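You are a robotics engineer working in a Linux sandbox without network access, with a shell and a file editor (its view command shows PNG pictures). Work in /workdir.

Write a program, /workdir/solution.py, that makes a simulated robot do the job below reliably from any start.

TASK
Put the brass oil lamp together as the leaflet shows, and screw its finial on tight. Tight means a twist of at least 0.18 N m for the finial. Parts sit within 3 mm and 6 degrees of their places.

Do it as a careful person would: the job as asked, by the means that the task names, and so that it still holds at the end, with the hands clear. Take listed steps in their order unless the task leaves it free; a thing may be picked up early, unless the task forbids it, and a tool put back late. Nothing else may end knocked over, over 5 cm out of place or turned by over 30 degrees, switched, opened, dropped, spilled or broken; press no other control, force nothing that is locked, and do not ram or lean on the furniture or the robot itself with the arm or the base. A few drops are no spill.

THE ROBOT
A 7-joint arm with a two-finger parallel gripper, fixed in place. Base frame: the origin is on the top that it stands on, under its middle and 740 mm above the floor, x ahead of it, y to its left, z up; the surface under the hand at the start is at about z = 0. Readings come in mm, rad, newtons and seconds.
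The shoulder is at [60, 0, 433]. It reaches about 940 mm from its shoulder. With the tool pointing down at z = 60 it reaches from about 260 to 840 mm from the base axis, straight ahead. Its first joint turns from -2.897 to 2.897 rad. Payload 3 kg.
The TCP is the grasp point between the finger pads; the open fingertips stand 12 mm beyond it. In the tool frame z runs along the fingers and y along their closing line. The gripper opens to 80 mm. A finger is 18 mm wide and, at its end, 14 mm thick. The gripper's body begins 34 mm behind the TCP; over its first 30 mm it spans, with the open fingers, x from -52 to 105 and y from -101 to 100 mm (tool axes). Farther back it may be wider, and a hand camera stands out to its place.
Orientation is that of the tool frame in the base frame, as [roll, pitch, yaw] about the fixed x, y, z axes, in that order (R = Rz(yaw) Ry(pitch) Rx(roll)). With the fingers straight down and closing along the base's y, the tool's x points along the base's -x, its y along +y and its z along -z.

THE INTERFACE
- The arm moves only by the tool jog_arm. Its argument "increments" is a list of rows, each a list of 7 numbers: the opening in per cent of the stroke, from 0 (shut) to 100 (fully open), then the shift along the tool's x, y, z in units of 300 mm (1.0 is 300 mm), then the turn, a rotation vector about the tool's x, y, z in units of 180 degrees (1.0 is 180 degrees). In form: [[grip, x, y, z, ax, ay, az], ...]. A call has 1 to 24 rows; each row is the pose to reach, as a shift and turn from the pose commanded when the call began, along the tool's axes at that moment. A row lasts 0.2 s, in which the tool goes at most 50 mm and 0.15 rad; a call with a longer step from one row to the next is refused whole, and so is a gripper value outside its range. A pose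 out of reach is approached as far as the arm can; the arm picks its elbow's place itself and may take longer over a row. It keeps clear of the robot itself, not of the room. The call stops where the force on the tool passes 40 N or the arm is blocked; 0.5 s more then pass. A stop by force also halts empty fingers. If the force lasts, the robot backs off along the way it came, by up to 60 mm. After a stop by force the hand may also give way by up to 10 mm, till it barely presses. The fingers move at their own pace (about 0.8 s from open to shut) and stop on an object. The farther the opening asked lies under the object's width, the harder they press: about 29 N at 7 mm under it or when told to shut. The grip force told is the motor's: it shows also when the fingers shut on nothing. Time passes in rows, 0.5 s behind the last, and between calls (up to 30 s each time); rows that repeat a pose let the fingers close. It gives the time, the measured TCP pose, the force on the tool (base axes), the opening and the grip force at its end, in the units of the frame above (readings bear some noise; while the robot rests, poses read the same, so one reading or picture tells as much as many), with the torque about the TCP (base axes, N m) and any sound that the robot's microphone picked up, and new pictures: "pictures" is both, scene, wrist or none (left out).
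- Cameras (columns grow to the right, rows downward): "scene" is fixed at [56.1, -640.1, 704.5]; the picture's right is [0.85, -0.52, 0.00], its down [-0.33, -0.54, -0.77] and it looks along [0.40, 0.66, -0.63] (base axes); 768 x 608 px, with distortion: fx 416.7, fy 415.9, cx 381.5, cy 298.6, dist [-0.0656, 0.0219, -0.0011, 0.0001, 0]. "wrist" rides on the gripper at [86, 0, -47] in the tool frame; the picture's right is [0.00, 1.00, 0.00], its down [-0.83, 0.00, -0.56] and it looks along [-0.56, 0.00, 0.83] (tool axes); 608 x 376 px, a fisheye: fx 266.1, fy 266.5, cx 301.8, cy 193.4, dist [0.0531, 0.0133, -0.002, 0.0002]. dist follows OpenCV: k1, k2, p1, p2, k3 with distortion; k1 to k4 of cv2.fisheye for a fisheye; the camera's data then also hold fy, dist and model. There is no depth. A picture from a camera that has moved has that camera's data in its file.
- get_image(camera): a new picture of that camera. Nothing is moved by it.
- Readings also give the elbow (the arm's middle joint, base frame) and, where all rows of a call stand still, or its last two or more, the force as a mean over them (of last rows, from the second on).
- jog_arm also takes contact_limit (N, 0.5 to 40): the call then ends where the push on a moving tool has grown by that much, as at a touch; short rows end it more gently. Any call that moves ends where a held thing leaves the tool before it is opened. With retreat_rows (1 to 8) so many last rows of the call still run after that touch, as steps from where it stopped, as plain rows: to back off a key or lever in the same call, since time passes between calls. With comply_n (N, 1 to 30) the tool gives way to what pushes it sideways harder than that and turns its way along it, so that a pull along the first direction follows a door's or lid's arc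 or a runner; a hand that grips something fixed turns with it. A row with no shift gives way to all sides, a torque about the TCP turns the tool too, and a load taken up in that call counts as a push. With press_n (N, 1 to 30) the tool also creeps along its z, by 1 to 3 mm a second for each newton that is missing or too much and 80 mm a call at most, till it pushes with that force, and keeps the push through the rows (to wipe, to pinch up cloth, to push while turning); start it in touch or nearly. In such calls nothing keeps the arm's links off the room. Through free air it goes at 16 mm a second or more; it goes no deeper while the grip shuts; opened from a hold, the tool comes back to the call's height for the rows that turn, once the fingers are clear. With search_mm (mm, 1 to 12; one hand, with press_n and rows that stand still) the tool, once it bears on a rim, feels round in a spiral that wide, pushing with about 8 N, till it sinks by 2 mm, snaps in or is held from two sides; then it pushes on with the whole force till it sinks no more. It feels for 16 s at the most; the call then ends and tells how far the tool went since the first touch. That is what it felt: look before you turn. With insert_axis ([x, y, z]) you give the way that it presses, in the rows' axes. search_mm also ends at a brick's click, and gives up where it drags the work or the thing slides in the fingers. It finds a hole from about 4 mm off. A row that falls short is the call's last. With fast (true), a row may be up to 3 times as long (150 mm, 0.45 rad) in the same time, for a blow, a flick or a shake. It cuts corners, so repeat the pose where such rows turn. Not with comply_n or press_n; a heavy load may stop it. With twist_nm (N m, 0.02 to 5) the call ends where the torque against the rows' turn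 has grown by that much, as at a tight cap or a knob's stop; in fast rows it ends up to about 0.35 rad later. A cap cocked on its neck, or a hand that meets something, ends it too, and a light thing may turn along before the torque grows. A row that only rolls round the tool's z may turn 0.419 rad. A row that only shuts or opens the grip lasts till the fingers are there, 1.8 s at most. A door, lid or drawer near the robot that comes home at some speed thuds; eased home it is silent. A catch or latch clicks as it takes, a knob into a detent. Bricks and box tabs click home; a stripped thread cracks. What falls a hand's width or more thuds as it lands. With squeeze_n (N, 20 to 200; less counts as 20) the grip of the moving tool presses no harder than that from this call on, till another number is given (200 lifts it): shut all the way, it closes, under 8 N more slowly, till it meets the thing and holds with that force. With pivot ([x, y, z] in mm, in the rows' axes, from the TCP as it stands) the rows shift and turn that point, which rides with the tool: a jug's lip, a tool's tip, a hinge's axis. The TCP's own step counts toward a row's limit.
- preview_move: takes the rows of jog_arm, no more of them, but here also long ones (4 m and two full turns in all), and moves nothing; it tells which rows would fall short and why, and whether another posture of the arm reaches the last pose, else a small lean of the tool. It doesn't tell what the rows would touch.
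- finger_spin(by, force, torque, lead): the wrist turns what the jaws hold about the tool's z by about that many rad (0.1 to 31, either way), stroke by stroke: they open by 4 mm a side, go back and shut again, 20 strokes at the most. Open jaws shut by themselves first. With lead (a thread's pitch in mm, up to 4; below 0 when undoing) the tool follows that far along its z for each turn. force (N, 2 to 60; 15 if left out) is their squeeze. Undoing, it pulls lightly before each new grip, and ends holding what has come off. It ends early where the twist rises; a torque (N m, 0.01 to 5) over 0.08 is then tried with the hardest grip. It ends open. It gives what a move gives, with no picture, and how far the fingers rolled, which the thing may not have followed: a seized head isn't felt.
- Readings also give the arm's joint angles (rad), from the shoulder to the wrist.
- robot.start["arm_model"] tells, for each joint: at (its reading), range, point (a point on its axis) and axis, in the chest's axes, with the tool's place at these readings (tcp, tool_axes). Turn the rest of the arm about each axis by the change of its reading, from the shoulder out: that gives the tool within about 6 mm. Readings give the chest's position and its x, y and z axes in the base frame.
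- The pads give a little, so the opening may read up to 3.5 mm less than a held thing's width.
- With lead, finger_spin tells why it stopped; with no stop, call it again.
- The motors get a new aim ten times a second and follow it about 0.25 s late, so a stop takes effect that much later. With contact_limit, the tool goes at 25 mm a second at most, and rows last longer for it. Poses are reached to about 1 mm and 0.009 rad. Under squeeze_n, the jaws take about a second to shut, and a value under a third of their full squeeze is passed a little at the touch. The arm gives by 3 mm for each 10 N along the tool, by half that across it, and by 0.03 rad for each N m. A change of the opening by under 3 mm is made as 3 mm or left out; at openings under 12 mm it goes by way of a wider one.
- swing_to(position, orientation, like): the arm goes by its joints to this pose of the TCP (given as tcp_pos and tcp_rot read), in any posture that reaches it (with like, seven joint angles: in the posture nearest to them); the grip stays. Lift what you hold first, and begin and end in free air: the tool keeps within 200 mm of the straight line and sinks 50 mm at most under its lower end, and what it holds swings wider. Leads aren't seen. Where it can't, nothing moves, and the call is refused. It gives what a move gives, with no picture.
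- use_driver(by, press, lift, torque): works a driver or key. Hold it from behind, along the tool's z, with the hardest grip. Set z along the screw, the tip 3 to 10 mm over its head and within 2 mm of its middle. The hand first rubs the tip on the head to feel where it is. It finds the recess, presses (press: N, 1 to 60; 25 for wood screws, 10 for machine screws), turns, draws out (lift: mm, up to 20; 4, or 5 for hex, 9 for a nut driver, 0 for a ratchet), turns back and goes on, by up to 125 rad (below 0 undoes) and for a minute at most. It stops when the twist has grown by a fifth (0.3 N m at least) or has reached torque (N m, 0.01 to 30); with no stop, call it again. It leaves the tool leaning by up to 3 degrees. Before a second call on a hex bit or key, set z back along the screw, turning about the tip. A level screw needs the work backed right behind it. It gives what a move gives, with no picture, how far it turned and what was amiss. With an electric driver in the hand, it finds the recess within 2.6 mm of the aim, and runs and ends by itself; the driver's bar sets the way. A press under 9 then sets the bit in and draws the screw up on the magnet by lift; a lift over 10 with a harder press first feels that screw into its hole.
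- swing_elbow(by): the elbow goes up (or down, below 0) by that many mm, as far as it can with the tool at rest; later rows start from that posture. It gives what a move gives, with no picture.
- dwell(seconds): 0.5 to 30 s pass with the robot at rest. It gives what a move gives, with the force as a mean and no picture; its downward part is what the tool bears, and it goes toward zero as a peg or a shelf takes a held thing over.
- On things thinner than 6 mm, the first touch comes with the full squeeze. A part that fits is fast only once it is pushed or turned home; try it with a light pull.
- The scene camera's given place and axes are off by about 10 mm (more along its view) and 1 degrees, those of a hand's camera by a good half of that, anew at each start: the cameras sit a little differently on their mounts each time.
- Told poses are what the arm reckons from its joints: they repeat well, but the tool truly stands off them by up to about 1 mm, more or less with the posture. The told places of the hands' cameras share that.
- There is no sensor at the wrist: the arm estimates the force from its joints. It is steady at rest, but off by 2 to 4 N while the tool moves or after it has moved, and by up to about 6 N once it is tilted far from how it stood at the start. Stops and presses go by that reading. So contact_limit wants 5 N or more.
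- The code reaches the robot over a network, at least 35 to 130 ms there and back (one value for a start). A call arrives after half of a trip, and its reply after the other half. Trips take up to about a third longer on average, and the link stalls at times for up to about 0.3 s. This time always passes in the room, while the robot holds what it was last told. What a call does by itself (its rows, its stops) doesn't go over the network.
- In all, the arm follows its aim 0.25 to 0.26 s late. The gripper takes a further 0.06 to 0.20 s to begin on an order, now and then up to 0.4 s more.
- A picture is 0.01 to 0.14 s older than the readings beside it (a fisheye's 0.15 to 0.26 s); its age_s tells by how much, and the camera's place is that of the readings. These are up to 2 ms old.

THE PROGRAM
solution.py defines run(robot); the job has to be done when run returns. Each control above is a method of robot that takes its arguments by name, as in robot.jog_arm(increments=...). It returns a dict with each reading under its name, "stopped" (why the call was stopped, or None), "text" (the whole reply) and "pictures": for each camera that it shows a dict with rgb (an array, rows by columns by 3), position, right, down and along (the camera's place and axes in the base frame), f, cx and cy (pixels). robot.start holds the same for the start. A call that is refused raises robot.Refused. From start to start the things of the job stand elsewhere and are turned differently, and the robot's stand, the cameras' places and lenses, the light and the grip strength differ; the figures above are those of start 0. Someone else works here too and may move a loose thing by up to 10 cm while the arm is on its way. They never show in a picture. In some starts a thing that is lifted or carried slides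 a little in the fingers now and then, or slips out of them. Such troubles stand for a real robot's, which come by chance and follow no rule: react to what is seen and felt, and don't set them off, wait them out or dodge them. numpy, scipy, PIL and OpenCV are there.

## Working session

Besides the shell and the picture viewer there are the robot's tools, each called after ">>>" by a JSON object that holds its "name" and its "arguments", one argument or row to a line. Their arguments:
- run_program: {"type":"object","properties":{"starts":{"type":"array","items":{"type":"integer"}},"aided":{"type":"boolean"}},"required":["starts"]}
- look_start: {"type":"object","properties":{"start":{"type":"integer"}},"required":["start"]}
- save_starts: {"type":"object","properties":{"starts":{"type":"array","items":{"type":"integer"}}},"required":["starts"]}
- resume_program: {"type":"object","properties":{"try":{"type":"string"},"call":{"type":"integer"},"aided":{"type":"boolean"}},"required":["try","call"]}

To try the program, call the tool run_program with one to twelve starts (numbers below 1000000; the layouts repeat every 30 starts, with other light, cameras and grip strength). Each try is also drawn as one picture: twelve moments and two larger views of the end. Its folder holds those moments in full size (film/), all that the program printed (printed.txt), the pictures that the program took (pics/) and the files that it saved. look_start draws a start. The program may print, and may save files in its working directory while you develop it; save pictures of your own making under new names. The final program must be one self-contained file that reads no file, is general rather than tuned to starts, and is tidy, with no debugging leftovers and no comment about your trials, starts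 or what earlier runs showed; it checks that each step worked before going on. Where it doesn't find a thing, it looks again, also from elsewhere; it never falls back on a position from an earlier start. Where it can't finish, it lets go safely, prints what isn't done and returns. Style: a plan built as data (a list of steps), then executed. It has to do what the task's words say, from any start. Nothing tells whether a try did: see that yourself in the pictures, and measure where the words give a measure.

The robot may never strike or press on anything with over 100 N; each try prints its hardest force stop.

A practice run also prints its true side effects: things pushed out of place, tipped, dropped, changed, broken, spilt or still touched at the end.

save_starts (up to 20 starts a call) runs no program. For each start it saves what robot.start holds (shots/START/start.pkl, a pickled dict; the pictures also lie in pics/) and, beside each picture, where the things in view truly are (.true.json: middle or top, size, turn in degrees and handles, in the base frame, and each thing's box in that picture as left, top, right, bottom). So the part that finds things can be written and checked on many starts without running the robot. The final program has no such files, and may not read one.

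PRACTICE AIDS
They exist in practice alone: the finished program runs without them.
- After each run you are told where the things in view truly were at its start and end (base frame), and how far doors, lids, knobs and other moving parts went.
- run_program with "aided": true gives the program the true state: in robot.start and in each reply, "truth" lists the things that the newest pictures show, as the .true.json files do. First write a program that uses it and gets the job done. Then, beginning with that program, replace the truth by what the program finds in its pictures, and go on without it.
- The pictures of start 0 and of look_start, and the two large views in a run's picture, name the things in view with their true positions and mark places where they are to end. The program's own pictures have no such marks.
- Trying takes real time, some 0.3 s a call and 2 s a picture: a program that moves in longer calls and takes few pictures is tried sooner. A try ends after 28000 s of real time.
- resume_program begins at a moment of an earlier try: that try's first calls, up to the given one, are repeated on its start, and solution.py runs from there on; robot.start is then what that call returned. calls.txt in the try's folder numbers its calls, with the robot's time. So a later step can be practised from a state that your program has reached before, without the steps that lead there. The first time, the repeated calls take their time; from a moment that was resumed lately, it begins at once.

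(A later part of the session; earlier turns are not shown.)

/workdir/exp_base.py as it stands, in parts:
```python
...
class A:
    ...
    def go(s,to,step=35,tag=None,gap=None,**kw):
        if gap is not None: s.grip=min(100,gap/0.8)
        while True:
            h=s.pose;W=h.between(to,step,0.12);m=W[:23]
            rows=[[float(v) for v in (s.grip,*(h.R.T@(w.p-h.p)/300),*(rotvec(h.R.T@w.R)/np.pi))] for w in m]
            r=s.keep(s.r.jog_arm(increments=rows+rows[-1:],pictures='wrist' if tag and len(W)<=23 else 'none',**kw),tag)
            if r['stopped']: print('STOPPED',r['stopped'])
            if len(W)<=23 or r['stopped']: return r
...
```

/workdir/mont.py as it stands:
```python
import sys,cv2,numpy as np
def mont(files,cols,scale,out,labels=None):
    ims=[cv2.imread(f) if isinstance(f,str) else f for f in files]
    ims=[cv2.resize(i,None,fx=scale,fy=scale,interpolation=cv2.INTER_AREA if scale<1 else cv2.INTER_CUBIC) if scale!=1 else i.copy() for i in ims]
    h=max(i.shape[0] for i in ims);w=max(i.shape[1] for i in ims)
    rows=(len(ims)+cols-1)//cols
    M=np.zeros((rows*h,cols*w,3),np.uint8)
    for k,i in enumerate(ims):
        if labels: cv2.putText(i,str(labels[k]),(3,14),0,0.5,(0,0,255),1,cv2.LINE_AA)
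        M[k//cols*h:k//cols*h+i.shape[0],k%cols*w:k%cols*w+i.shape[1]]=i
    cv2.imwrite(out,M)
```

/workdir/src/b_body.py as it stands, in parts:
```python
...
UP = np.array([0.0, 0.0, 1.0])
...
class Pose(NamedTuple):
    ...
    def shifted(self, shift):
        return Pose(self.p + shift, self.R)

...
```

```bash
cd /workdir; ls runs/009_start12/pics/*.png | wc -l; python3 - <<'E'
import glob,json,cv2
from mont import mont
F=sorted(glob.glob('runs/009_start12/pics/*wrist.png'))
for i,f in enumerate(F):
    j=json.load(open(f[:-3]+'json'));print(i,f[-13:-10],[round(v) for v in j['position']],end='; ')
E
sed -n 1,135p runs/009_start12/calls.txt | awk '{printf "%s:%s:%s ",$1,$2,substr($4,1,2)}'
```

```text
65
0 082 [436, 4, 314]; 1 083 [436, 4, 273]; 2 084 [436, 4, 228]; 3 085 [436, 4, 228]; 4 087 [435, 3, 297]; 5 090 [480, 189, 172]; 6 092 [481, 190, 96]; 7 093 [480, 188, 62]; 8 094 [480, 188, 62]; 9 095 [480, 189, 112]; 10 100 [436, 4, 314]; 11 101 [436, 4, 273]; 12 102 [436, 4, 228]; 13 104 [436, 4, 228]; 14 105 [435, 4, 298]; 15 108 [141, -166, 197]; 16 110 [137, -157, 121]; 17 111 [135, -152, 86]; 18 112 [136, -151, 86]; 19 113 [139, -158, 136]; 20 118 [439, 10, 339]; 21 119 [440, 11, 298]; 22 120 [440, 11, 279]; 23 121 [441, 17, 279]; 24 123 [441, 17, 279]; 25 124 [442, 17, 279]; 26 125 [440, 10, 309]; 27 128 [452, 246, 172]; 28 129 [454, 246, 98]; 29 131 [453, 246, 62]; 30 132 [453, 246, 62]; 31 133 [452, 246, 113]; 32 137 [436, 4, 315]; 33 139 [436, 4, 275]; 34 140 [437, 3, 228]; 35 141 [437, 3, 228]; 36 142 [435, 4, 297]; 37 145 [257, 105, 195]; 38 147 [247, 99, 120]; 39 148 [242, 97, 86]; 40 149 [242, 97, 86]; 41 150 [249, 101, 135]; 42 154 [439, 11, 338]; 43 155 [439, 12, 297]; 44 157 [439, 12, 280]; 45 158 [430, 15, 279]; 46 160 [430, 14, 280]; 47 161 [430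, 14, 280]; 48 162 [440, 10, 310]; 49 165 [312, -31, 184]; 50 166 [302, -32, 110]; 51 167 [296, -34, 74]; 52 168 [296, -34, 74]; 53 169 [304, -32, 124]; 54 174 [439, 11, 326]; 55 175 [440, 10, 287]; 56 176 [440, 11, 260]; 57 177 [440, 11, 260]; 58 178 [439, 11, 310]; 59 182 [184, 316, 114]; 60 183 [220, 318, 49]; 61 184 [237, 318, 17]; 62 185 [237, 318, 17]; 63 186 [237, 318, 81]; 64 187 [244, 319, 114]; 1:1.2:jo 2:3.2:sw 3:5.6:jo 4:8.0:jo 5:11.8:jo 6:12.8:jo 7:15.2:jo 8:17.6:jo 9:23.1:jo 10:25.4:jo 11:29.3:jo 12:30.3:jo 13:32.7:jo 14:35.1:jo 15:36.1:jo 16:37.1:jo 17:38.1:jo 18:39.1:jo 19:43.0:jo 20:45.2:sw 21:49.0:jo 22:50.5:jo 23:52.1:jo 24:54.0:jo 25:55.2:jo 26:56.4:jo 27:59.1:jo 28:62.1:sw 29:63.7:jo 30:64.7:jo 31:68.8:jo 32:70.0:jo 33:71.2:jo 34:72.8:jo 35:75.2:sw 36:77.4:jo 37:78.9:jo 38:80.5:jo 39:81.9:jo 40:83.1:jo 41:84.3:jo 42:86.5:jo 43:88.9:sw 44:90.5:jo 45:91.5:jo 46:95.7:jo 47:96.9:jo 48:98.4:jo 49:100.0:jo 50:102.0:sw 51:104.9:jo 52:106.5:jo 53:108.1:jo 54:110.0:jo 55:111.2:jo 56:112.5:jo 57:117.1:jo 58:119.5:sw 59:123.5:sw 60:126.9:sw 61:128.3:jo 62:129.5:jo 63:133.5:jo 64:134.8:jo 65:136.0:jo 66:137.6:jo 67:140.0:sw 68:142.2:jo 69:143.6:jo 70:145.8:jo 71:147.2:jo 72:148.4:jo 73:149.7:jo 74:151.8:jo 75:154.3:sw 76:155.7:jo 77:156.9:jo 78:160.9:jo 79:162.1:jo 80:163.3:jo 81:165.0:jo 82:167.9:sw 83:170.3:jo 84:171.7:jo 85:173.9:jo 86:175.5:jo 87:176.8:jo 88:178.0:jo 89:180.4:jo 90:183.0:sw 91:184.8:jo 92:186.0:jo 93:188.3:jo 94:205.4:jo 95:206.5:jo 96:208.1:jo 97:209.1:jo 98:210.7:jo 99:212.6:sw 100:214.8:jo 101:216.2:jo 102:218.4:jo 103:219.9:jo 104:221.1:jo 105:222.3:jo 106:224.5:jo 107:226.5:sw 108:227.9:jo 109:229.2:jo 110:233.2:jo 111:234.4:jo 112:235.8:jo 113:237.4:jo 114:239.7:sw 115:241.9:jo 116:243.3:jo 117:245.5:jo 118:246.8:jo 119:247.9:jo 120:249.1:jo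 121:251.3:jo 122:253.2:sw 123:254.6:jo 124:255.8:jo 125:257.9:jo 126:274.9:jo 127:276.0:jo 128:277.4:jo 129:278.4:jo 130:280.1:jo 131:281.7:sw 132:283.9:jo 133:285.4:jo 134:287.6:jo 135:289.0:jo 
```

```bash
cd /workdir; ls; ls runs; cat src/a_head.py src/b_body.py
```

```text
all_truth.txt
body.py
cam.py
exp_base.py
explore.py
job.py
kin0.py
lib0.py
mont.py
pics
runs
shots
solution.py
src
start0
tmp
002_start1
004_start0
005_start12
006_start12
007_start12
008_start12
009_start12
from typing import NamedTuple

import cv2
import numpy as np
from scipy import ndimage
from scipy.optimize import least_squares
from scipy.spatial.transform import Rotation


# ---------------------------------------------------------------- geometry

UP = np.array([0.0, 0.0, 1.0])


def unit(v):
    return v / np.linalg.norm(v, axis=-1, keepdims=True)


def heading(angle):
    return np.array([np.cos(angle), np.sin(angle), 0.0])


def spin(vector):
    return Rotation.from_rotvec(vector).as_matrix()


def rotvec(matrix):
    return Rotation.from_matrix(matrix).as_rotvec()


def wrap(angle):
    return (angle + np.pi) % (2 * np.pi) - np.pi


def hand_down(azimuth, tilt=0.0):
    """Tool axes with the camera toward azimuth; a tilt over 0 raises the camera."""
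    x = heading(azimuth)
    return np.column_stack([x, np.cross(-UP, x), -UP]) @ spin([0, tilt, 0])


class Pose(NamedTuple):
    p: np.ndarray
    R: np.ndarray

    def shifted(self, shift):
        return Pose(self.p + shift, self.R)

    def at_height(self, z):
        return Pose(np.array([self.p[0], self.p[1], z]), self.R)

    def between(self, other, step, turn_step):
        """Evenly spaced poses after this one, up to the other."""
        shift, turn = other.p - self.p, rotvec(self.R.T @ other.R)
        n = max(1, int(np.ceil(max(np.linalg.norm(shift) / step, np.linalg.norm(turn) / turn_step))))
        return [Pose(self.p + shift * k / n, self.R @ spin(turn * k / n)) for k in range(1, n + 1)]


# ---------------------------------------------------------------- the arm's model

SHOULDER = np.array([60.0, 0.0, 433.0])
LINKS = [(0, 0, 0), (0, 0, -1), (0, 316, 1), (82.5, 0, 1), (-82.5, 384, -1), (0, 0, 1), (88, 0, 1)]
JOINT_SIGN = np.array([1, 1, 1, -1, 1, -1, 1])
JOINT_ZERO = np.array([0, 0, 0, 0, 0, np.pi, np.pi])
JOINT_LOW = np.array([-2.86, -1.72, -2.86, 0.52, -2.86, -0.57, -3.64])
JOINT_HIGH = np.array([2.86, 1.72, 2.86, 3.03, 2.86, 3.12, 2.07])
TOOL_LENGTH = 207.1


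def link_frames(q):
    """The frames of the seven links and of the tool, as 4 x 4 matrices."""
    frame = np.eye(4)
    frame[:3, 3] = SHOULDER
    frames = []
    for (a, d, quarter), angle in zip(LINKS, JOINT_SIGN * q + JOINT_ZERO):
        c, s, flat = np.cos(angle), np.sin(angle), 1 - abs(quarter)
        frame = frame @ np.array([[c, -s, 0, a],
                                  [s * flat, c * flat, -quarter, -d * quarter],
                                  [s * quarter, c * quarter, flat, d * flat],
                                  [0, 0, 0, 1]])
        frames.append(frame)
    tool = frame.copy()
    tool[:3, 3] += TOOL_LENGTH * frame[:3, 2]
    return np.array(frames + [tool])


def solve_joints(pose, q, swivel=0.0):
    """Joint angles near q for a pose, kept off their limits; None if there are none.

    swivel moves the elbow round the line from shoulder to wrist on the way.
    """
    q = np.array(q, float)
    for k in range(24):
        frames = link_frames(q)
        p, R = frames[7, :3, 3], frames[7, :3, :3]
        error = np.r_[(pose.p - p) / 300, rotvec(pose.R @ R.T)]
        axes = frames[:7, :3, 2] * JOINT_SIGN[:, None]
        jacobian = np.hstack([np.cross(axes, p - frames[:7, :3, 3]) / 300, axes]).T
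        left, gains, right = np.linalg.svd(jacobian)
        idle = right[6] * np.copysign(1.0, right[6, 0])
        push = np.maximum(JOINT_LOW + 0.2 - q, 0) - np.maximum(q - JOINT_HIGH + 0.2, 0)
        slide = idle @ push / (idle ** 2 @ (push != 0) + 0.05) if k < 16 else 0.0
        slide = np.clip(slide + swivel, -0.25, 0.25)
        swivel -= np.clip(swivel, -0.25, 0.25)
        if np.abs(error).max() < 2e-3 and abs(slide) < 0.02:
            return q if np.all((q > JOINT_LOW + 0.06) & (q < JOINT_HIGH - 0.06)) else None
        step = right[:6].T @ (left.T @ error * gains / (gains ** 2 + 1e-4))
        q += step * min(1.0, 0.4 / max(np.abs(step).max(), 1e-9)) + slide * idle
    return None


def postures(pose):
    """Elbow-up postures for a pose, the most upright first."""
    wrist = pose.p - TOOL_LENGTH * pose.R[:, 2] - SHOULDER
    bearing = np.clip(np.arctan2(wrist[1], wrist[0]), -2.6, 2.6)
    azimuth = np.arctan2(pose.R[1, 1], pose.R[0, 1]) + np.pi / 2
    roll = wrap(bearing + np.pi - azimuth + 0.79) - 0.79
    q = solve_joints(pose, [bearing, 0.7, 0.0, 2.2, 0.0, 0.2, roll])
    if q is not None:
        yield q
        for swivel in (0.8, -0.8):
            other = solve_joints(pose, q, swivel)
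            if other is not None:
                yield other


def box_points(x, y, z, spacing=14.0):
    """Points on the faces of a box, as spheres without a radius."""
    lines = [np.linspace(a, b, int(np.ceil((b - a) / spacing)) + 1) for a, b in (x, y, z)]
    grid = np.stack(np.meshgrid(*lines), -1).reshape(-1, 3)
    outer = np.any((grid == grid.min(0)) | (grid == grid.max(0)), axis=1)
    return np.c_[grid[outer], np.zeros(outer.sum())]


HAND = np.vstack([
    box_points((-21, 21), (-102, 102), (-76, -35)),
    box_points((-32, 32), (-104, 104), (-110, -76)),
    box_points((-53, -31), (-17, 17), (-84, -45)),
    box_points((-32, 32), (-90, -40), (-138, -108)),
    [(93, y, -67, 18) for y in (-6, 6)],
    [(x, 0, -105 + 0.38 * x, 9) for x in (35, 48, 61, 74)],
    [(0, 0, z, 47) for z in (-140, -170, -200, -230)],
])
ARM_SPHERES = {
    2: [(0, 0, -100, 62), (60, 50, 0, 65)],
    3: [(0, 0, 50, 62), (-82, 95, 0, 62)],
    4: [(0, 0, 0, 56), (0, 45, 0, 56), (0, 80, 0, 54), (0, 75, -60, 45), (0, 60, -120, 48),
        (0, 25, -175, 56), (0, 0, -230, 60)],
    5: [(45, 0, 0, 52)],
}


def finger_points(gap):
    finger = np.vstack([box_points((-9, 9), (gap / 2, gap / 2 + 14), (-6, 12), 7.0),
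                        box_points((-10, 10), (gap / 2 + 6, gap / 2 + 26), (-35, -12), 10.0)])
    return np.vstack([finger, finger * [1, -1, 1, 1]])


def placed(spheres, R, p):
    spheres = np.asarray(spheres, float)
    return np.c_[spheres[:, :3] @ R.T + p, spheres[:, 3]]


def arm_spheres(q):
    frames = link_frames(q)
    return np.vstack([placed(s, frames[k, :3, :3], frames[k, :3, 3]) for k, s in ARM_SPHERES.items()])


# ---------------------------------------------------------------- obstacles

class Post(NamedTuple):
    """An upright cylinder that the robot keeps a margin from."""
    xy: tuple
    radius: float
    top: float
    margin: float
    bottom: float = -50.0

    def distance(self, points):
        out = np.hypot(*(points[:, :2] - self.xy).T) - self.radius
        over = np.maximum(points[:, 2] - self.top, self.bottom - points[:, 2])
        return np.where((out > 0) & (over > 0), np.hypot(out, over), np.maximum(out, over))


class Block(NamedTuple):
    """A convex body, given by its faces, that the robot keeps a margin from."""
    normals: np.ndarray
    offsets: np.ndarray
    margin: float

    def distance(self, points):
        return (points @ self.normals.T - self.offsets).max(axis=1)


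def room_left(spheres, obstacles):
    """The least distance beyond the margins; below 0 is too close."""
    return min((o.distance(spheres[:, :3]) - spheres[:, 3]).min() - o.margin for o in obstacles)


STAND = [
    Block(np.vstack([np.eye(3), -np.eye(3)]), np.array([152, 222, 100, 200, 122, -68]), 5.0),
    Post((0, 0), 95, 70, 5.0),
    Post(SHOULDER[:2], 72, 300, 10.0, bottom=100),
    Post((0, 0), 105, 190, 10.0, bottom=100),
    Post(SHOULDER[:2], 105, 480, 10.0, bottom=300),
    Post((-165, 185), 45, 2000, 25.0),
]
```

```bash
cd /workdir; cat exp_base.py; cat job.py; cat cam.py mont.py
```

```text
import pickle
def brief(r): return ' '.join(l for l in r['text'].split('\n') if not l.startswith(('chest','joints allow','elbow','joint angles')))
class A:
    def __init__(s,robot): s.r=robot;s.last=robot.start;s.grip=100;s.log=[]
    @property
    def pose(s): return Pose(np.array(s.last['tcp_pos'],float),Rotation.from_euler('xyz',s.last['tcp_rot']).as_matrix())
    def keep(s,r,tag=''):
        s.last=r
        if r.get('pictures'): s.log.append((tag,r))
        return r
    def go(s,to,step=35,tag=None,gap=None,**kw):
        if gap is not None: s.grip=min(100,gap/0.8)
        while True:
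            h=s.pose;W=h.between(to,step,0.12);m=W[:23]
            rows=[[float(v) for v in (s.grip,*(h.R.T@(w.p-h.p)/300),*(rotvec(h.R.T@w.R)/np.pi))] for w in m]
            r=s.keep(s.r.jog_arm(increments=rows+rows[-1:],pictures='wrist' if tag and len(W)<=23 else 'none',**kw),tag)
            if r['stopped']: print('STOPPED',r['stopped'])
            if len(W)<=23 or r['stopped']: return r
    def swing_q(s,q,depth=0):
        F=link_frames(q)[7]
        try: s.keep(s.r.swing_to(position=[float(v) for v in F[:3,3]],orientation=[float(v) for v in Rotation.from_matrix(F[:3,:3]).as_euler('xyz')],like=[float(v) for v in q]))
        except s.r.Refused as e:
            print('refused',depth,q.round(2))
            if depth>2: raise
            s.swing_q((q+s.last['joint angles'])/2,depth+1);s.swing_q(q,depth+1);return
        print('swing',(np.array(s.last['joint angles'])-q).round(2),s.last['time'])
    def swing(s,to,q=None):
        if q is None: q=next(postures(to))
        q0=np.array(s.last['joint angles'])
        if abs(q0[2]-q[2])>1.2:
            for v in (q0,q): s.swing_q(np.array([v[0],0,v[2],2.0,0,1.14,v[6]]))
        s.swing_q(q)
def run(robot):
    a=A(robot)
    try: job(robot,a)
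    finally: pickle.dump(a.log,open('log.pkl','wb'))
def job(robot,a):
    a.grip=0
    T={'spool piece':(566,196,0),'large oil dish':(168,-223,0),'ball piece':(527,289,0),'small oil dish':(312,131,0),'cone piece':(373,-21,0)}
    Lc=np.array([476,79,0.]);Lb=np.arctan2(Lc[1],Lc[0]-60);azL=Lb+np.pi+0.9
    obs=STAND+[Post(Lc[:2],55,210,10),Post((678,-82),120,265,10)]
    for n,w,hz in [('disc piece',46,14),('spool piece',24,14),('large oil dish',20,26),('ball piece',30,15),('small oil dish',20,25),('cone piece',30,14)]:
        tl=0
        if n in T:
            c=np.array(T[n],float);b=np.arctan2(c[1],c[0]-60)
            def cands():
                for tl in (0,0.15,0.3):
                    for d in sorted(np.arange(-3.14,3.1,0.26),key=abs):
                        G=Pose(c+[0,0,hz+6*tl],hand_down(b+np.pi+d,tl))
                        if min(room_left(placed(HAND,G.R,G.p+[0,0,h]),obs) for h in range(0,150,30))<0: continue
                        for q in postures(G):
                            if room_left(arm_spheres(q)[4:],obs[-2:])>0 and q[5]>-0.3 and abs(q[2])<0.2: yield G,tl
            G,tl=next(cands());print(n,tl)
            rr=np.clip(np.hypot(c[0]-60,c[1]),380,680);H=Pose(SHOULDER*[1,1,0]+rr*heading(b)+[0,0,360],G.R)
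            a.swing(H)
            a.go(G.shifted(-110*G.R[:,2]),tag='look '+n,gap=w+(10 if 'dish' in n else 20))
            a.go(G.shifted(-35*G.R[:,2]),tag='pre '+n)
            a.go(G,step=10,tag='at '+n,contact_limit=8)
            r=a.go(a.pose,gap=0,squeeze_n=40,tag='shut '+n);print(brief(r))
            a.go(G.shifted(-50*G.R[:,2]),tag='lift '+n)
            a.go(G.shifted(-110*G.R[:,2]));a.go(H);hz=G.p[2]
        P=Pose(Lc,hand_down(azL,tl))
        a.swing(P.at_height(360))
        a.go(P.at_height(207+hz+45),tag='hover '+n)
        r=a.go(P.at_height(207+hz+5),tag='near '+n)
        lo=max(180,{'small oil dish':163,'cone piece':185}.get(n,0)+hz)
        r=a.go(P.at_height(lo),step=3,contact_limit=6,tag='in '+n);print(brief(r))
        if r['stopped'] and a.pose.p[2]>lo+5:
            r=a.keep(robot.jog_arm(increments=[[0,0,0,0,0,0,0]]*3,press_n=8,search_mm=3,pictures='wrist'),'search '+n);print(brief(r))
            r=a.go(a.pose.at_height(lo),step=3,contact_limit=6,tag='in '+n);print(brief(r))
        r=a.go(a.pose,gap=w+12,tag='open '+n);print(r.get('heard'))
        print([(t['name'],t['centre'],t['tilt']) for t in r['truth'] if t['name'] in (n,'lamp foot')])
        a.go(P.at_height(250),tag='after '+n);a.go(P.at_height(360))
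    az=np.radians(-177);c=np.array([338,323,17.])+3*heading(az)
    G=Pose(c,hand_down(az,-0.5))
    a.swing(G.at_height(360))
    a.go(G.shifted(-110*G.R[:,2]),tag='look fin',gap=47)
    a.go(G.shifted(-35*G.R[:,2]),tag='pre fin')
    a.go(G,step=10,tag='at fin',contact_limit=8)
    r=a.go(a.pose,gap=0,squeeze_n=40,tag='shut fin');print(brief(r))
    a.go(G.at_height(80),tag='lift fin')
    S=Pose(np.array([338,323,80.]),hand_down(az,np.pi/2-0.5))
    r=a.go(S,tag='turned fin');print(r['joint angles'],[t for t in r['truth'] if t['name']=='finial'])
    a.go(S.at_height(35))
    r=a.go(S.at_height(23),step=2,contact_limit=6,tag='set fin');print(brief(r))
    r=a.go(a.pose,gap=45,tag='open fin')
    r=a.go(a.pose.shifted(-60*S.R[:,2]),tag='back fin');print([t for t in r['truth'] if t['name']=='finial'])
    f=[t for t in r['truth'] if t['name']=='finial'][0]
    G=Pose(np.array([*f['centre'][:2],18.]),hand_down(az))
    a.go(G.at_height(120),tag='look fin2');a.go(G.at_height(60),tag='pre fin2');a.go(G,step=10,contact_limit=8,tag='at fin2')
    r=a.go(a.pose,gap=0,squeeze_n=40,tag='shut fin2');print(brief(r))
    a.go(G.at_height(360))
    P=Pose(Lc,hand_down(azL));a.swing(P.at_height(360))
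    a.go(P.at_height(260),tag='hover fin');a.go(P.at_height(230),tag='near fin')
    r=a.go(P.at_height(210),step=2,contact_limit=6,tag='in fin');print(brief(r),[t for t in r['truth'] if t['name']=='finial'])
import numpy as np, cv2, json, pickle
def project(c,P):
    P=np.asarray(P,float); d=P-np.asarray(c['position'])
    x=d@np.asarray(c['right']);y=d@np.asarray(c['down']);z=d@np.asarray(c['along'])
    k=c['dist']
    if c['model']=='fisheye':
        r=np.hypot(x,y)+1e-12;t=np.arctan2(r,z);t2=t*t
        td=t*(1+k[0]*t2+k[1]*t2**2+k[2]*t2**3+k[3]*t2**4)
        u,v=x*td/r,y*td/r
    else:
        a,b=x/z,y/z;r2=a*a+b*b;g=1+k[0]*r2+k[1]*r2**2+k[4]*r2**3
        u=a*g+2*k[2]*a*b+k[3]*(r2+2*a*a);v=b*g+k[2]*(r2+2*b*b)+2*k[3]*a*b
    return np.stack([c['f']*u+c['cx'],c['fy']*v+c['cy']],-1)
def truth(s):
    T={}
    for c in ('scene','wrist'):
        for t in json.load(open(f'shots/{s}/pics/000_{c}.true.json'))['things']: T[t['name']]=t
    return T
def start(s): return pickle.load(open(f'shots/{s}/start.pkl','rb'))
import sys,cv2,numpy as np
def mont(files,cols,scale,out,labels=None):
    ims=[cv2.imread(f) if isinstance(f,str) else f for f in files]
    ims=[cv2.resize(i,None,fx=scale,fy=scale,interpolation=cv2.INTER_AREA if scale<1 else cv2.INTER_CUBIC) if scale!=1 else i.copy() for i in ims]
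    h=max(i.shape[0] for i in ims);w=max(i.shape[1] for i in ims)
    rows=(len(ims)+cols-1)//cols
    M=np.zeros((rows*h,cols*w,3),np.uint8)
    for k,i in enumerate(ims):
        if labels: cv2.putText(i,str(labels[k]),(3,14),0,0.5,(0,0,255),1,cv2.LINE_AA)
        M[k//cols*h:k//cols*h+i.shape[0],k%cols*w:k%cols*w+i.shape[1]]=i
    cv2.imwrite(out,M)
```

```bash
cd /workdir; ls runs/009_start12/pics | sed -n '1,6p'; python3 -c "
from mont import mont
import glob
fs=[]
for i in [108,109,110,111,112,113,145,146,147,148,149,150]:
    fs+=glob.glob(f'runs/009_start12/pics/{i:03d}_wrist.png')
print(fs)
mont(fs,3,0.9,'tmp/m.png',[f[-13:-10] for f in fs])
"; head -c 6000 runs/009_start12/printed.txt
```

```text
082_wrist.json
082_wrist.png
083_wrist.json
083_wrist.png
084_wrist.json
084_wrist.png
['runs/009_start12/pics/108_wrist.png', 'runs/009_start12/pics/110_wrist.png', 'runs/009_start12/pics/111_wrist.png', 'runs/009_start12/pics/112_wrist.png', 'runs/009_start12/pics/113_wrist.png', 'runs/009_start12/pics/145_wrist.png', 'runs/009_start12/pics/147_wrist.png', 'runs/009_start12/pics/148_wrist.png', 'runs/009_start12/pics/149_wrist.png', 'runs/009_start12/pics/150_wrist.png']
swing [-0.11 -0.    0.11 -0.   -0.    0.01  0.01] 119.5
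swing [ 1.54  0.   -1.54  0.   -0.    0.    0.01] 123.5
swing [ 0. -0. -0.  0. -0. -0. -0.] 126.9
time: 133.5 tcp_pos: [475.9, 79.2, 180.2] tcp_rot: [3.141, -0.002, -2.051] contact_force: [-1.4, -1.5, -0.3] moment: [0.33, -0.08, 0.21] finger_gap: 44.9 finger_force: 24.2
thud
[('lamp foot', [476.0, 79.0, 103.0], 0), ('disc piece', [476.0, 79.0, 86.0], 0)]
spool piece 0
swing [-0.04 -0.    0.04  0.   -0.   -0.    0.  ] 140.0
time: 147.2 tcp_pos: [566.0, 195.3, 14.3] tcp_rot: [-3.14, -0.005, -3.049] contact_force: [-1.0, 1.8, -0.8] mean force: [-0.93, 1.66, -0.71] moment: [0.07, -0.25, 0.12] finger_gap: 22.8 finger_force: 23.9
swing [ 0.03  0.   -0.03 -0.   -0.01  0.    0.01] 154.3
time: 160.9 tcp_pos: [476.4, 79.2, 180.2] tcp_rot: [3.14, -0.002, -2.052] contact_force: [-1.8, 0.4, -0.3] moment: [0.19, -0.27, 0.05] finger_gap: 21.9 finger_force: 24.2
None
[('lamp foot', [476.0, 79.0, 103.0], 0), ('spool piece', [476.0, 79.0, 104.0], 0)]
large oil dish 0.15
swing [ 0.03  0.   -0.03  0.   -0.01 -0.    0.01] 167.9
time: 175.5 tcp_pos: [167.7, -222.8, 27.1] tcp_rot: [-3.138, -0.15, 1.991] contact_force: [-1.8, 2.5, 0.0] mean force: [-1.78, 2.05, 0.13] moment: [-0.05, -0.21, 0.12] finger_gap: 21.4 finger_force: 24.0
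swing [-0.3  -0.03 -0.    0.02  0.01  0.02  0.19] 183.0
STOPPED stopped in row 9: the force on the tool changed by as much as was asked; the commanded pose now lies on the row's line, as far along as the tool got
time: 188.3 tcp_pos: [476.5, 79.2, 219.7] tcp_rot: [3.142, -0.15, -2.052] contact_force: [-2.0, 0.8, 1.7] moment: [0.17, -0.28, 0.06] finger_gap: 0.0 finger_force: 18.4 stopped in row 9: the force on the tool changed by as much as was asked; the commanded pose now lies on the row's line, as far along as the tool got
time: 205.4 tcp_pos: [478.3, 84.6, 218.9] tcp_rot: [-3.142, -0.153, -2.072] contact_force: [-4.9, 0.1, 5.1] mean force: [-2.06, 0.99, 7.52] moment: [0.11, -0.22, -0.02] finger_gap: 0.0 finger_force: 18.3 the tool went since the first touch: [1.6, 5.6, -0.9]
STOPPED stopped in row 2: the force on the tool changed by as much as was asked; the commanded pose now lies on the row's line, as far along as the tool got
time: 206.5 tcp_pos: [478.1, 84.8, 218.8] tcp_rot: [3.142, -0.155, -2.063] contact_force: [-1.5, 1.1, 0.7] moment: [0.05, -0.01, -0.06] finger_gap: 0.0 finger_force: 18.9 stopped in row 2: the force on the tool changed by as much as was asked; the commanded pose now lies on the row's line, as far along as the tool got
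None
[('lamp foot', [476.0, 79.0, 103.0], 0), ('large oil dish', [453.0, -16.0, 14.0], 2)]
ball piece 0
swing [ 0.  0.  0. -0.  0. -0.  0.] 212.6
time: 219.9 tcp_pos: [526.9, 289.1, 14.6] tcp_rot: [3.141, 0.002, -2.607] contact_force: [-1.3, 1.5, 0.4] mean force: [-1.43, 1.55, 0.39] moment: [-0.04, -0.21, 0.18] finger_gap: 29.2 finger_force: 24.3
swing [-0.  0. -0. -0.  0.  0. -0.] 226.5
time: 233.2 tcp_pos: [476.1, 79.2, 179.9] tcp_rot: [3.136, 0.0, -2.049] contact_force: [-2.8, -0.5, 1.5] moment: [0.18, -0.22, 0.02] finger_gap: 29.2 finger_force: 24.2
None
[('lamp foot', [476.0, 79.0, 103.0], 0), ('ball piece', [476.0, 79.0, 126.0], 0)]
small oil dish 0.15
swing [-0.01  0.    0.01 -0.    0.    0.   -0.  ] 239.7
time: 246.8 tcp_pos: [311.8, 130.6, 26.8] tcp_rot: [-3.136, -0.146, -2.684] contact_force: [-1.7, -1.2, 0.1] mean force: [-1.53, -1.11, 0.32] moment: [0.17, -0.04, 0.04] finger_gap: 21.6 finger_force: 24.5
STOPPED stopped in row 3: the held thing left the tool; the commanded pose is now the measured one
swing [-0.  0.  0.  0. -0. -0. -0.] 253.2
STOPPED stopped in row 8: the force on the tool passed its limit at 40 N (the readings are from after the stop); the commanded pose is now the measured one
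time: 257.9 tcp_pos: [475.8, 79.7, 219.6] tcp_rot: [-3.14, -0.15, -2.061] contact_force: [-1.2, 0.7, -0.3] moment: [0.17, -0.15, 0.04] finger_gap: 0.0 finger_force: 18.1 stops so far: 1, the hardest at 40 N stopped in row 8: the force on the tool passed its limit at 40 N (the readings are from after the stop); the commanded pose is now the measured one
time: 274.9 tcp_pos: [470.6, 81.0, 219.8] tcp_rot: [-3.129, -0.145, -2.108] contact_force: [-2.3, 1.1, 5.8] mean force: [-2.41, 0.6, 7.82] moment: [0.19, -0.24, 0.05] finger_gap: 0.0 finger_force: 18.0 the tool went since the first touch: [-5.4, 1.2, 0.1] stops so far: 1, the hardest at 40 N
STOPPED stopped in row 2: the force on the tool changed by as much as was asked; the commanded pose now lies on the row's line, as far along as the tool got
time: 276.0 tcp_pos: [469.7, 80.6, 219.8] tcp_rot: [-3.129, -0.15, -2.096] contact_force: [-2.1, 0.2, 1.8] moment: [0.29, -0.15, 0.02] finger_gap: 0.0 finger_force: 17.3 stops so far: 1, the hardest at 40 N stopped in row 2: the force on the tool changed by as much as was asked; the commanded pose now lies on the row's line, as far along as the tool got
None
[('lamp foot', [476.0, 79.0, 103.0], 0), ('small oil dish', [338.0, 129.0, 11.0], 0)]
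cone piece 0.15
swing [ 0.  0. -0. -0.  0. -0.  0.] 281.7
time: 289.0 tcp_pos: [373.1, -20.9, 14.6] tcp_rot: [3.14, -0.145, -2.969] contact_force: [-0.5, -0.6, -0.7] mean force: [-0.71, -0.3, -0.39] moment: [0.26, -0.04, 0.05] finger_gap: 28.8 finger_force: 24.0 stops so far: 1, the hardest at 40 N
swing [-0.01  0.    0.02 -0.    0.   -0.    0.  ] 295.2
time: 300.6 tcp_pos: [476.4, 79.3, 200.1] tcp_rot: [3.141, -0.15, -2.056] contact_force: [-1.0, 0.6, -0.8] moment: [-0.02, -0.12, 0.11] finger_gap: 28.8 finger_force: 23.9 stops so far: 1, the hardest at 40 N
None
[('lamp foot', [476.0, 79.0, 103.0], 0), ('cone piece', [476.0, 79.0, 142.0], 0)]
swing [-0.02  0.01  0.02  0.    0.01 -0.01 -0.01] 308.7
time: 318.5 tcp_pos: [334.9, 322.2, 16.5] tcp_rot: [-3.142, 0.501, -3.091] contact_force: [-0.3, 1.5, 0.2] mean force: [-0.2, 1.72, 0.23] moment: [-0.02, 0.05, 0.0] finger_gap: 26.5 finger_force: 23.3 stops so far: 1, the hardest at 40 N
[-2.025, -0.56, 2.854, 2.57
```

View /workdir/tmp/m.png

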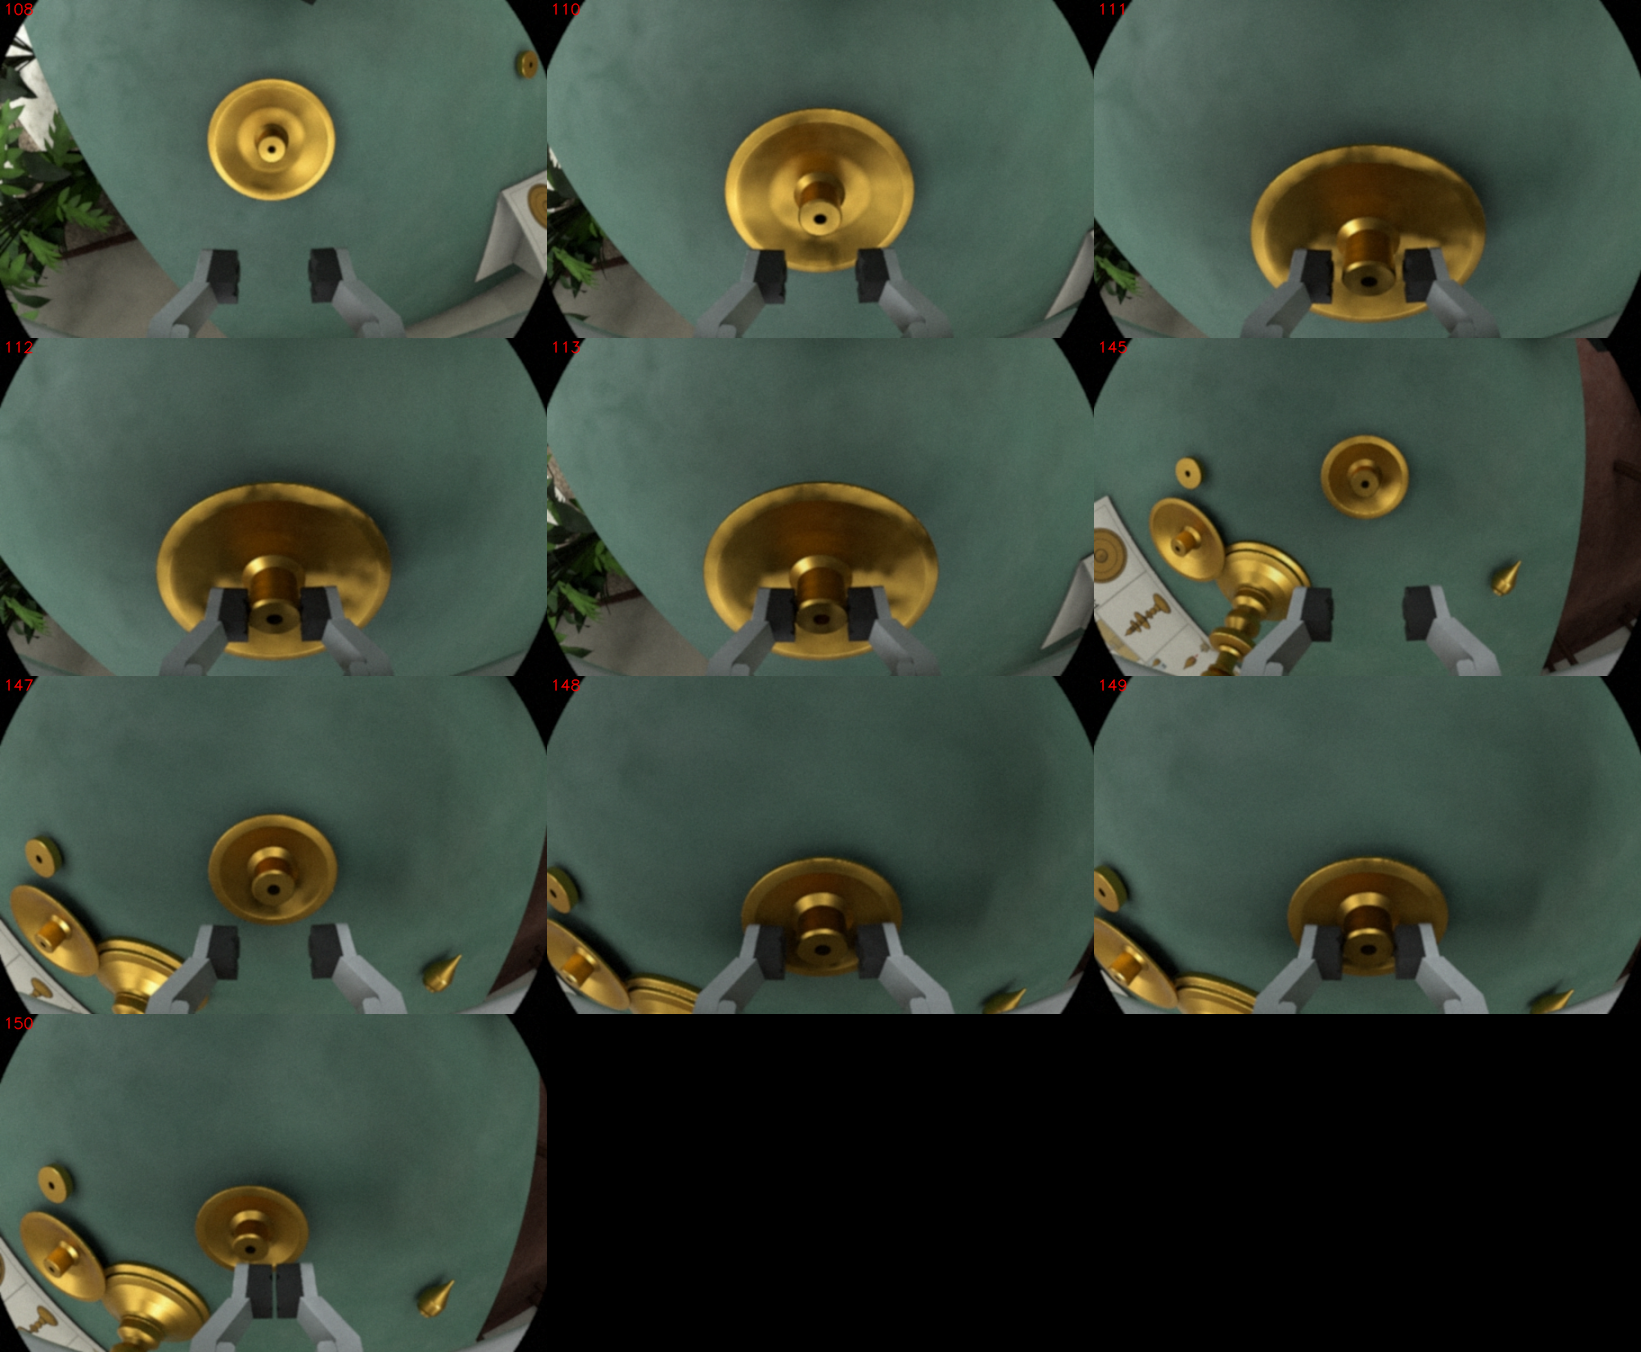

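View /workdir/start0/pics/000_scene.png

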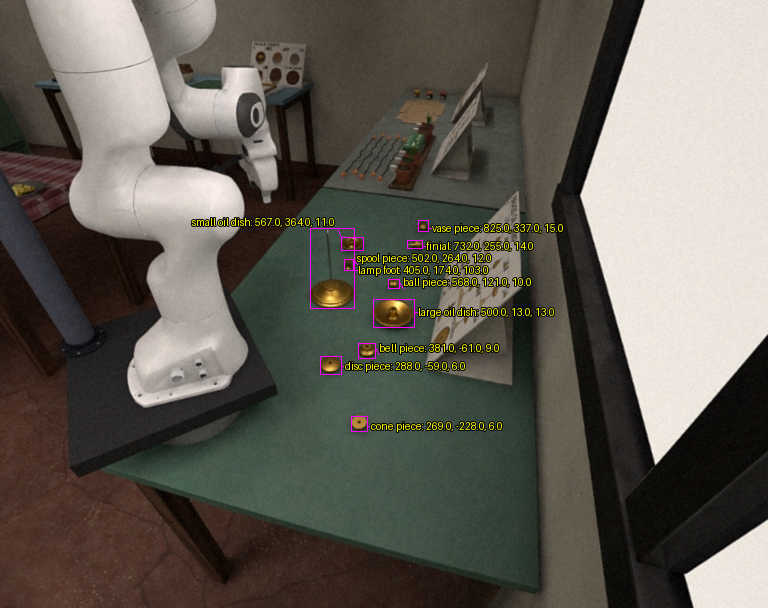

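```bash
cd /workdir; sed -n '114,122p' runs/009_start12/calls.txt | cut -c1-220
python3 - <<'E'
s=open('exp_base.py').read()
s=s.replace("        while True:\n","        for _ in range(4):\n").replace("            if len(W)<=23 or r['stopped']: return r\n","            if len(W)<=23 or r['stopped']: return r\n        raise RuntimeError('pose not reached')\n")
s=s.replace("        s.last=r\n        if r.get","        s.last=r;s.n=getattr(s,'n',0)+1\n        if s.n>400: raise RuntimeError('too many calls')\n        if r.get")
open('exp_base.py','w').write(s)
E
rm lib0.py explore.py
cat > job.py <<'E'
def job(robot,a):
    a.grip=0
    G=a.pose
    for h in (2,5,10,20,30,45,60,80,110):
        r=a.go(G.shifted(h*UP),step=4,tag='lift')
        print(h,r['time'],r['finger_gap'],r['finger_force'],r['contact_force'],[(t['centre'],t['tilt']) for t in r['truth'] if t['name']=='small oil dish'])
    H=a.pose
    for k in range(3):
        for d in ([0,100,0],[0,0,0]):
            r=a.go(H.shifted(np.array(d,float)),step=35,tag='carry')
            print(r['time'],r['finger_gap'],r['finger_force'],r['contact_force'],[(t['centre'],t['tilt']) for t in r['truth'] if t['name']=='small oil dish'])
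E
cat src/a_head.py src/b_body.py exp_base.py job.py > solution.py
```

```text
114 239.7 s swing_to
115 241.9 s jog_arm
116 243.3 s jog_arm
117 245.5 s jog_arm
118 246.8 s jog_arm
119 247.9 s jog_arm
120 249.1 s jog_arm
121 251.3 s jog_arm
122 253.2 s swing_to
```

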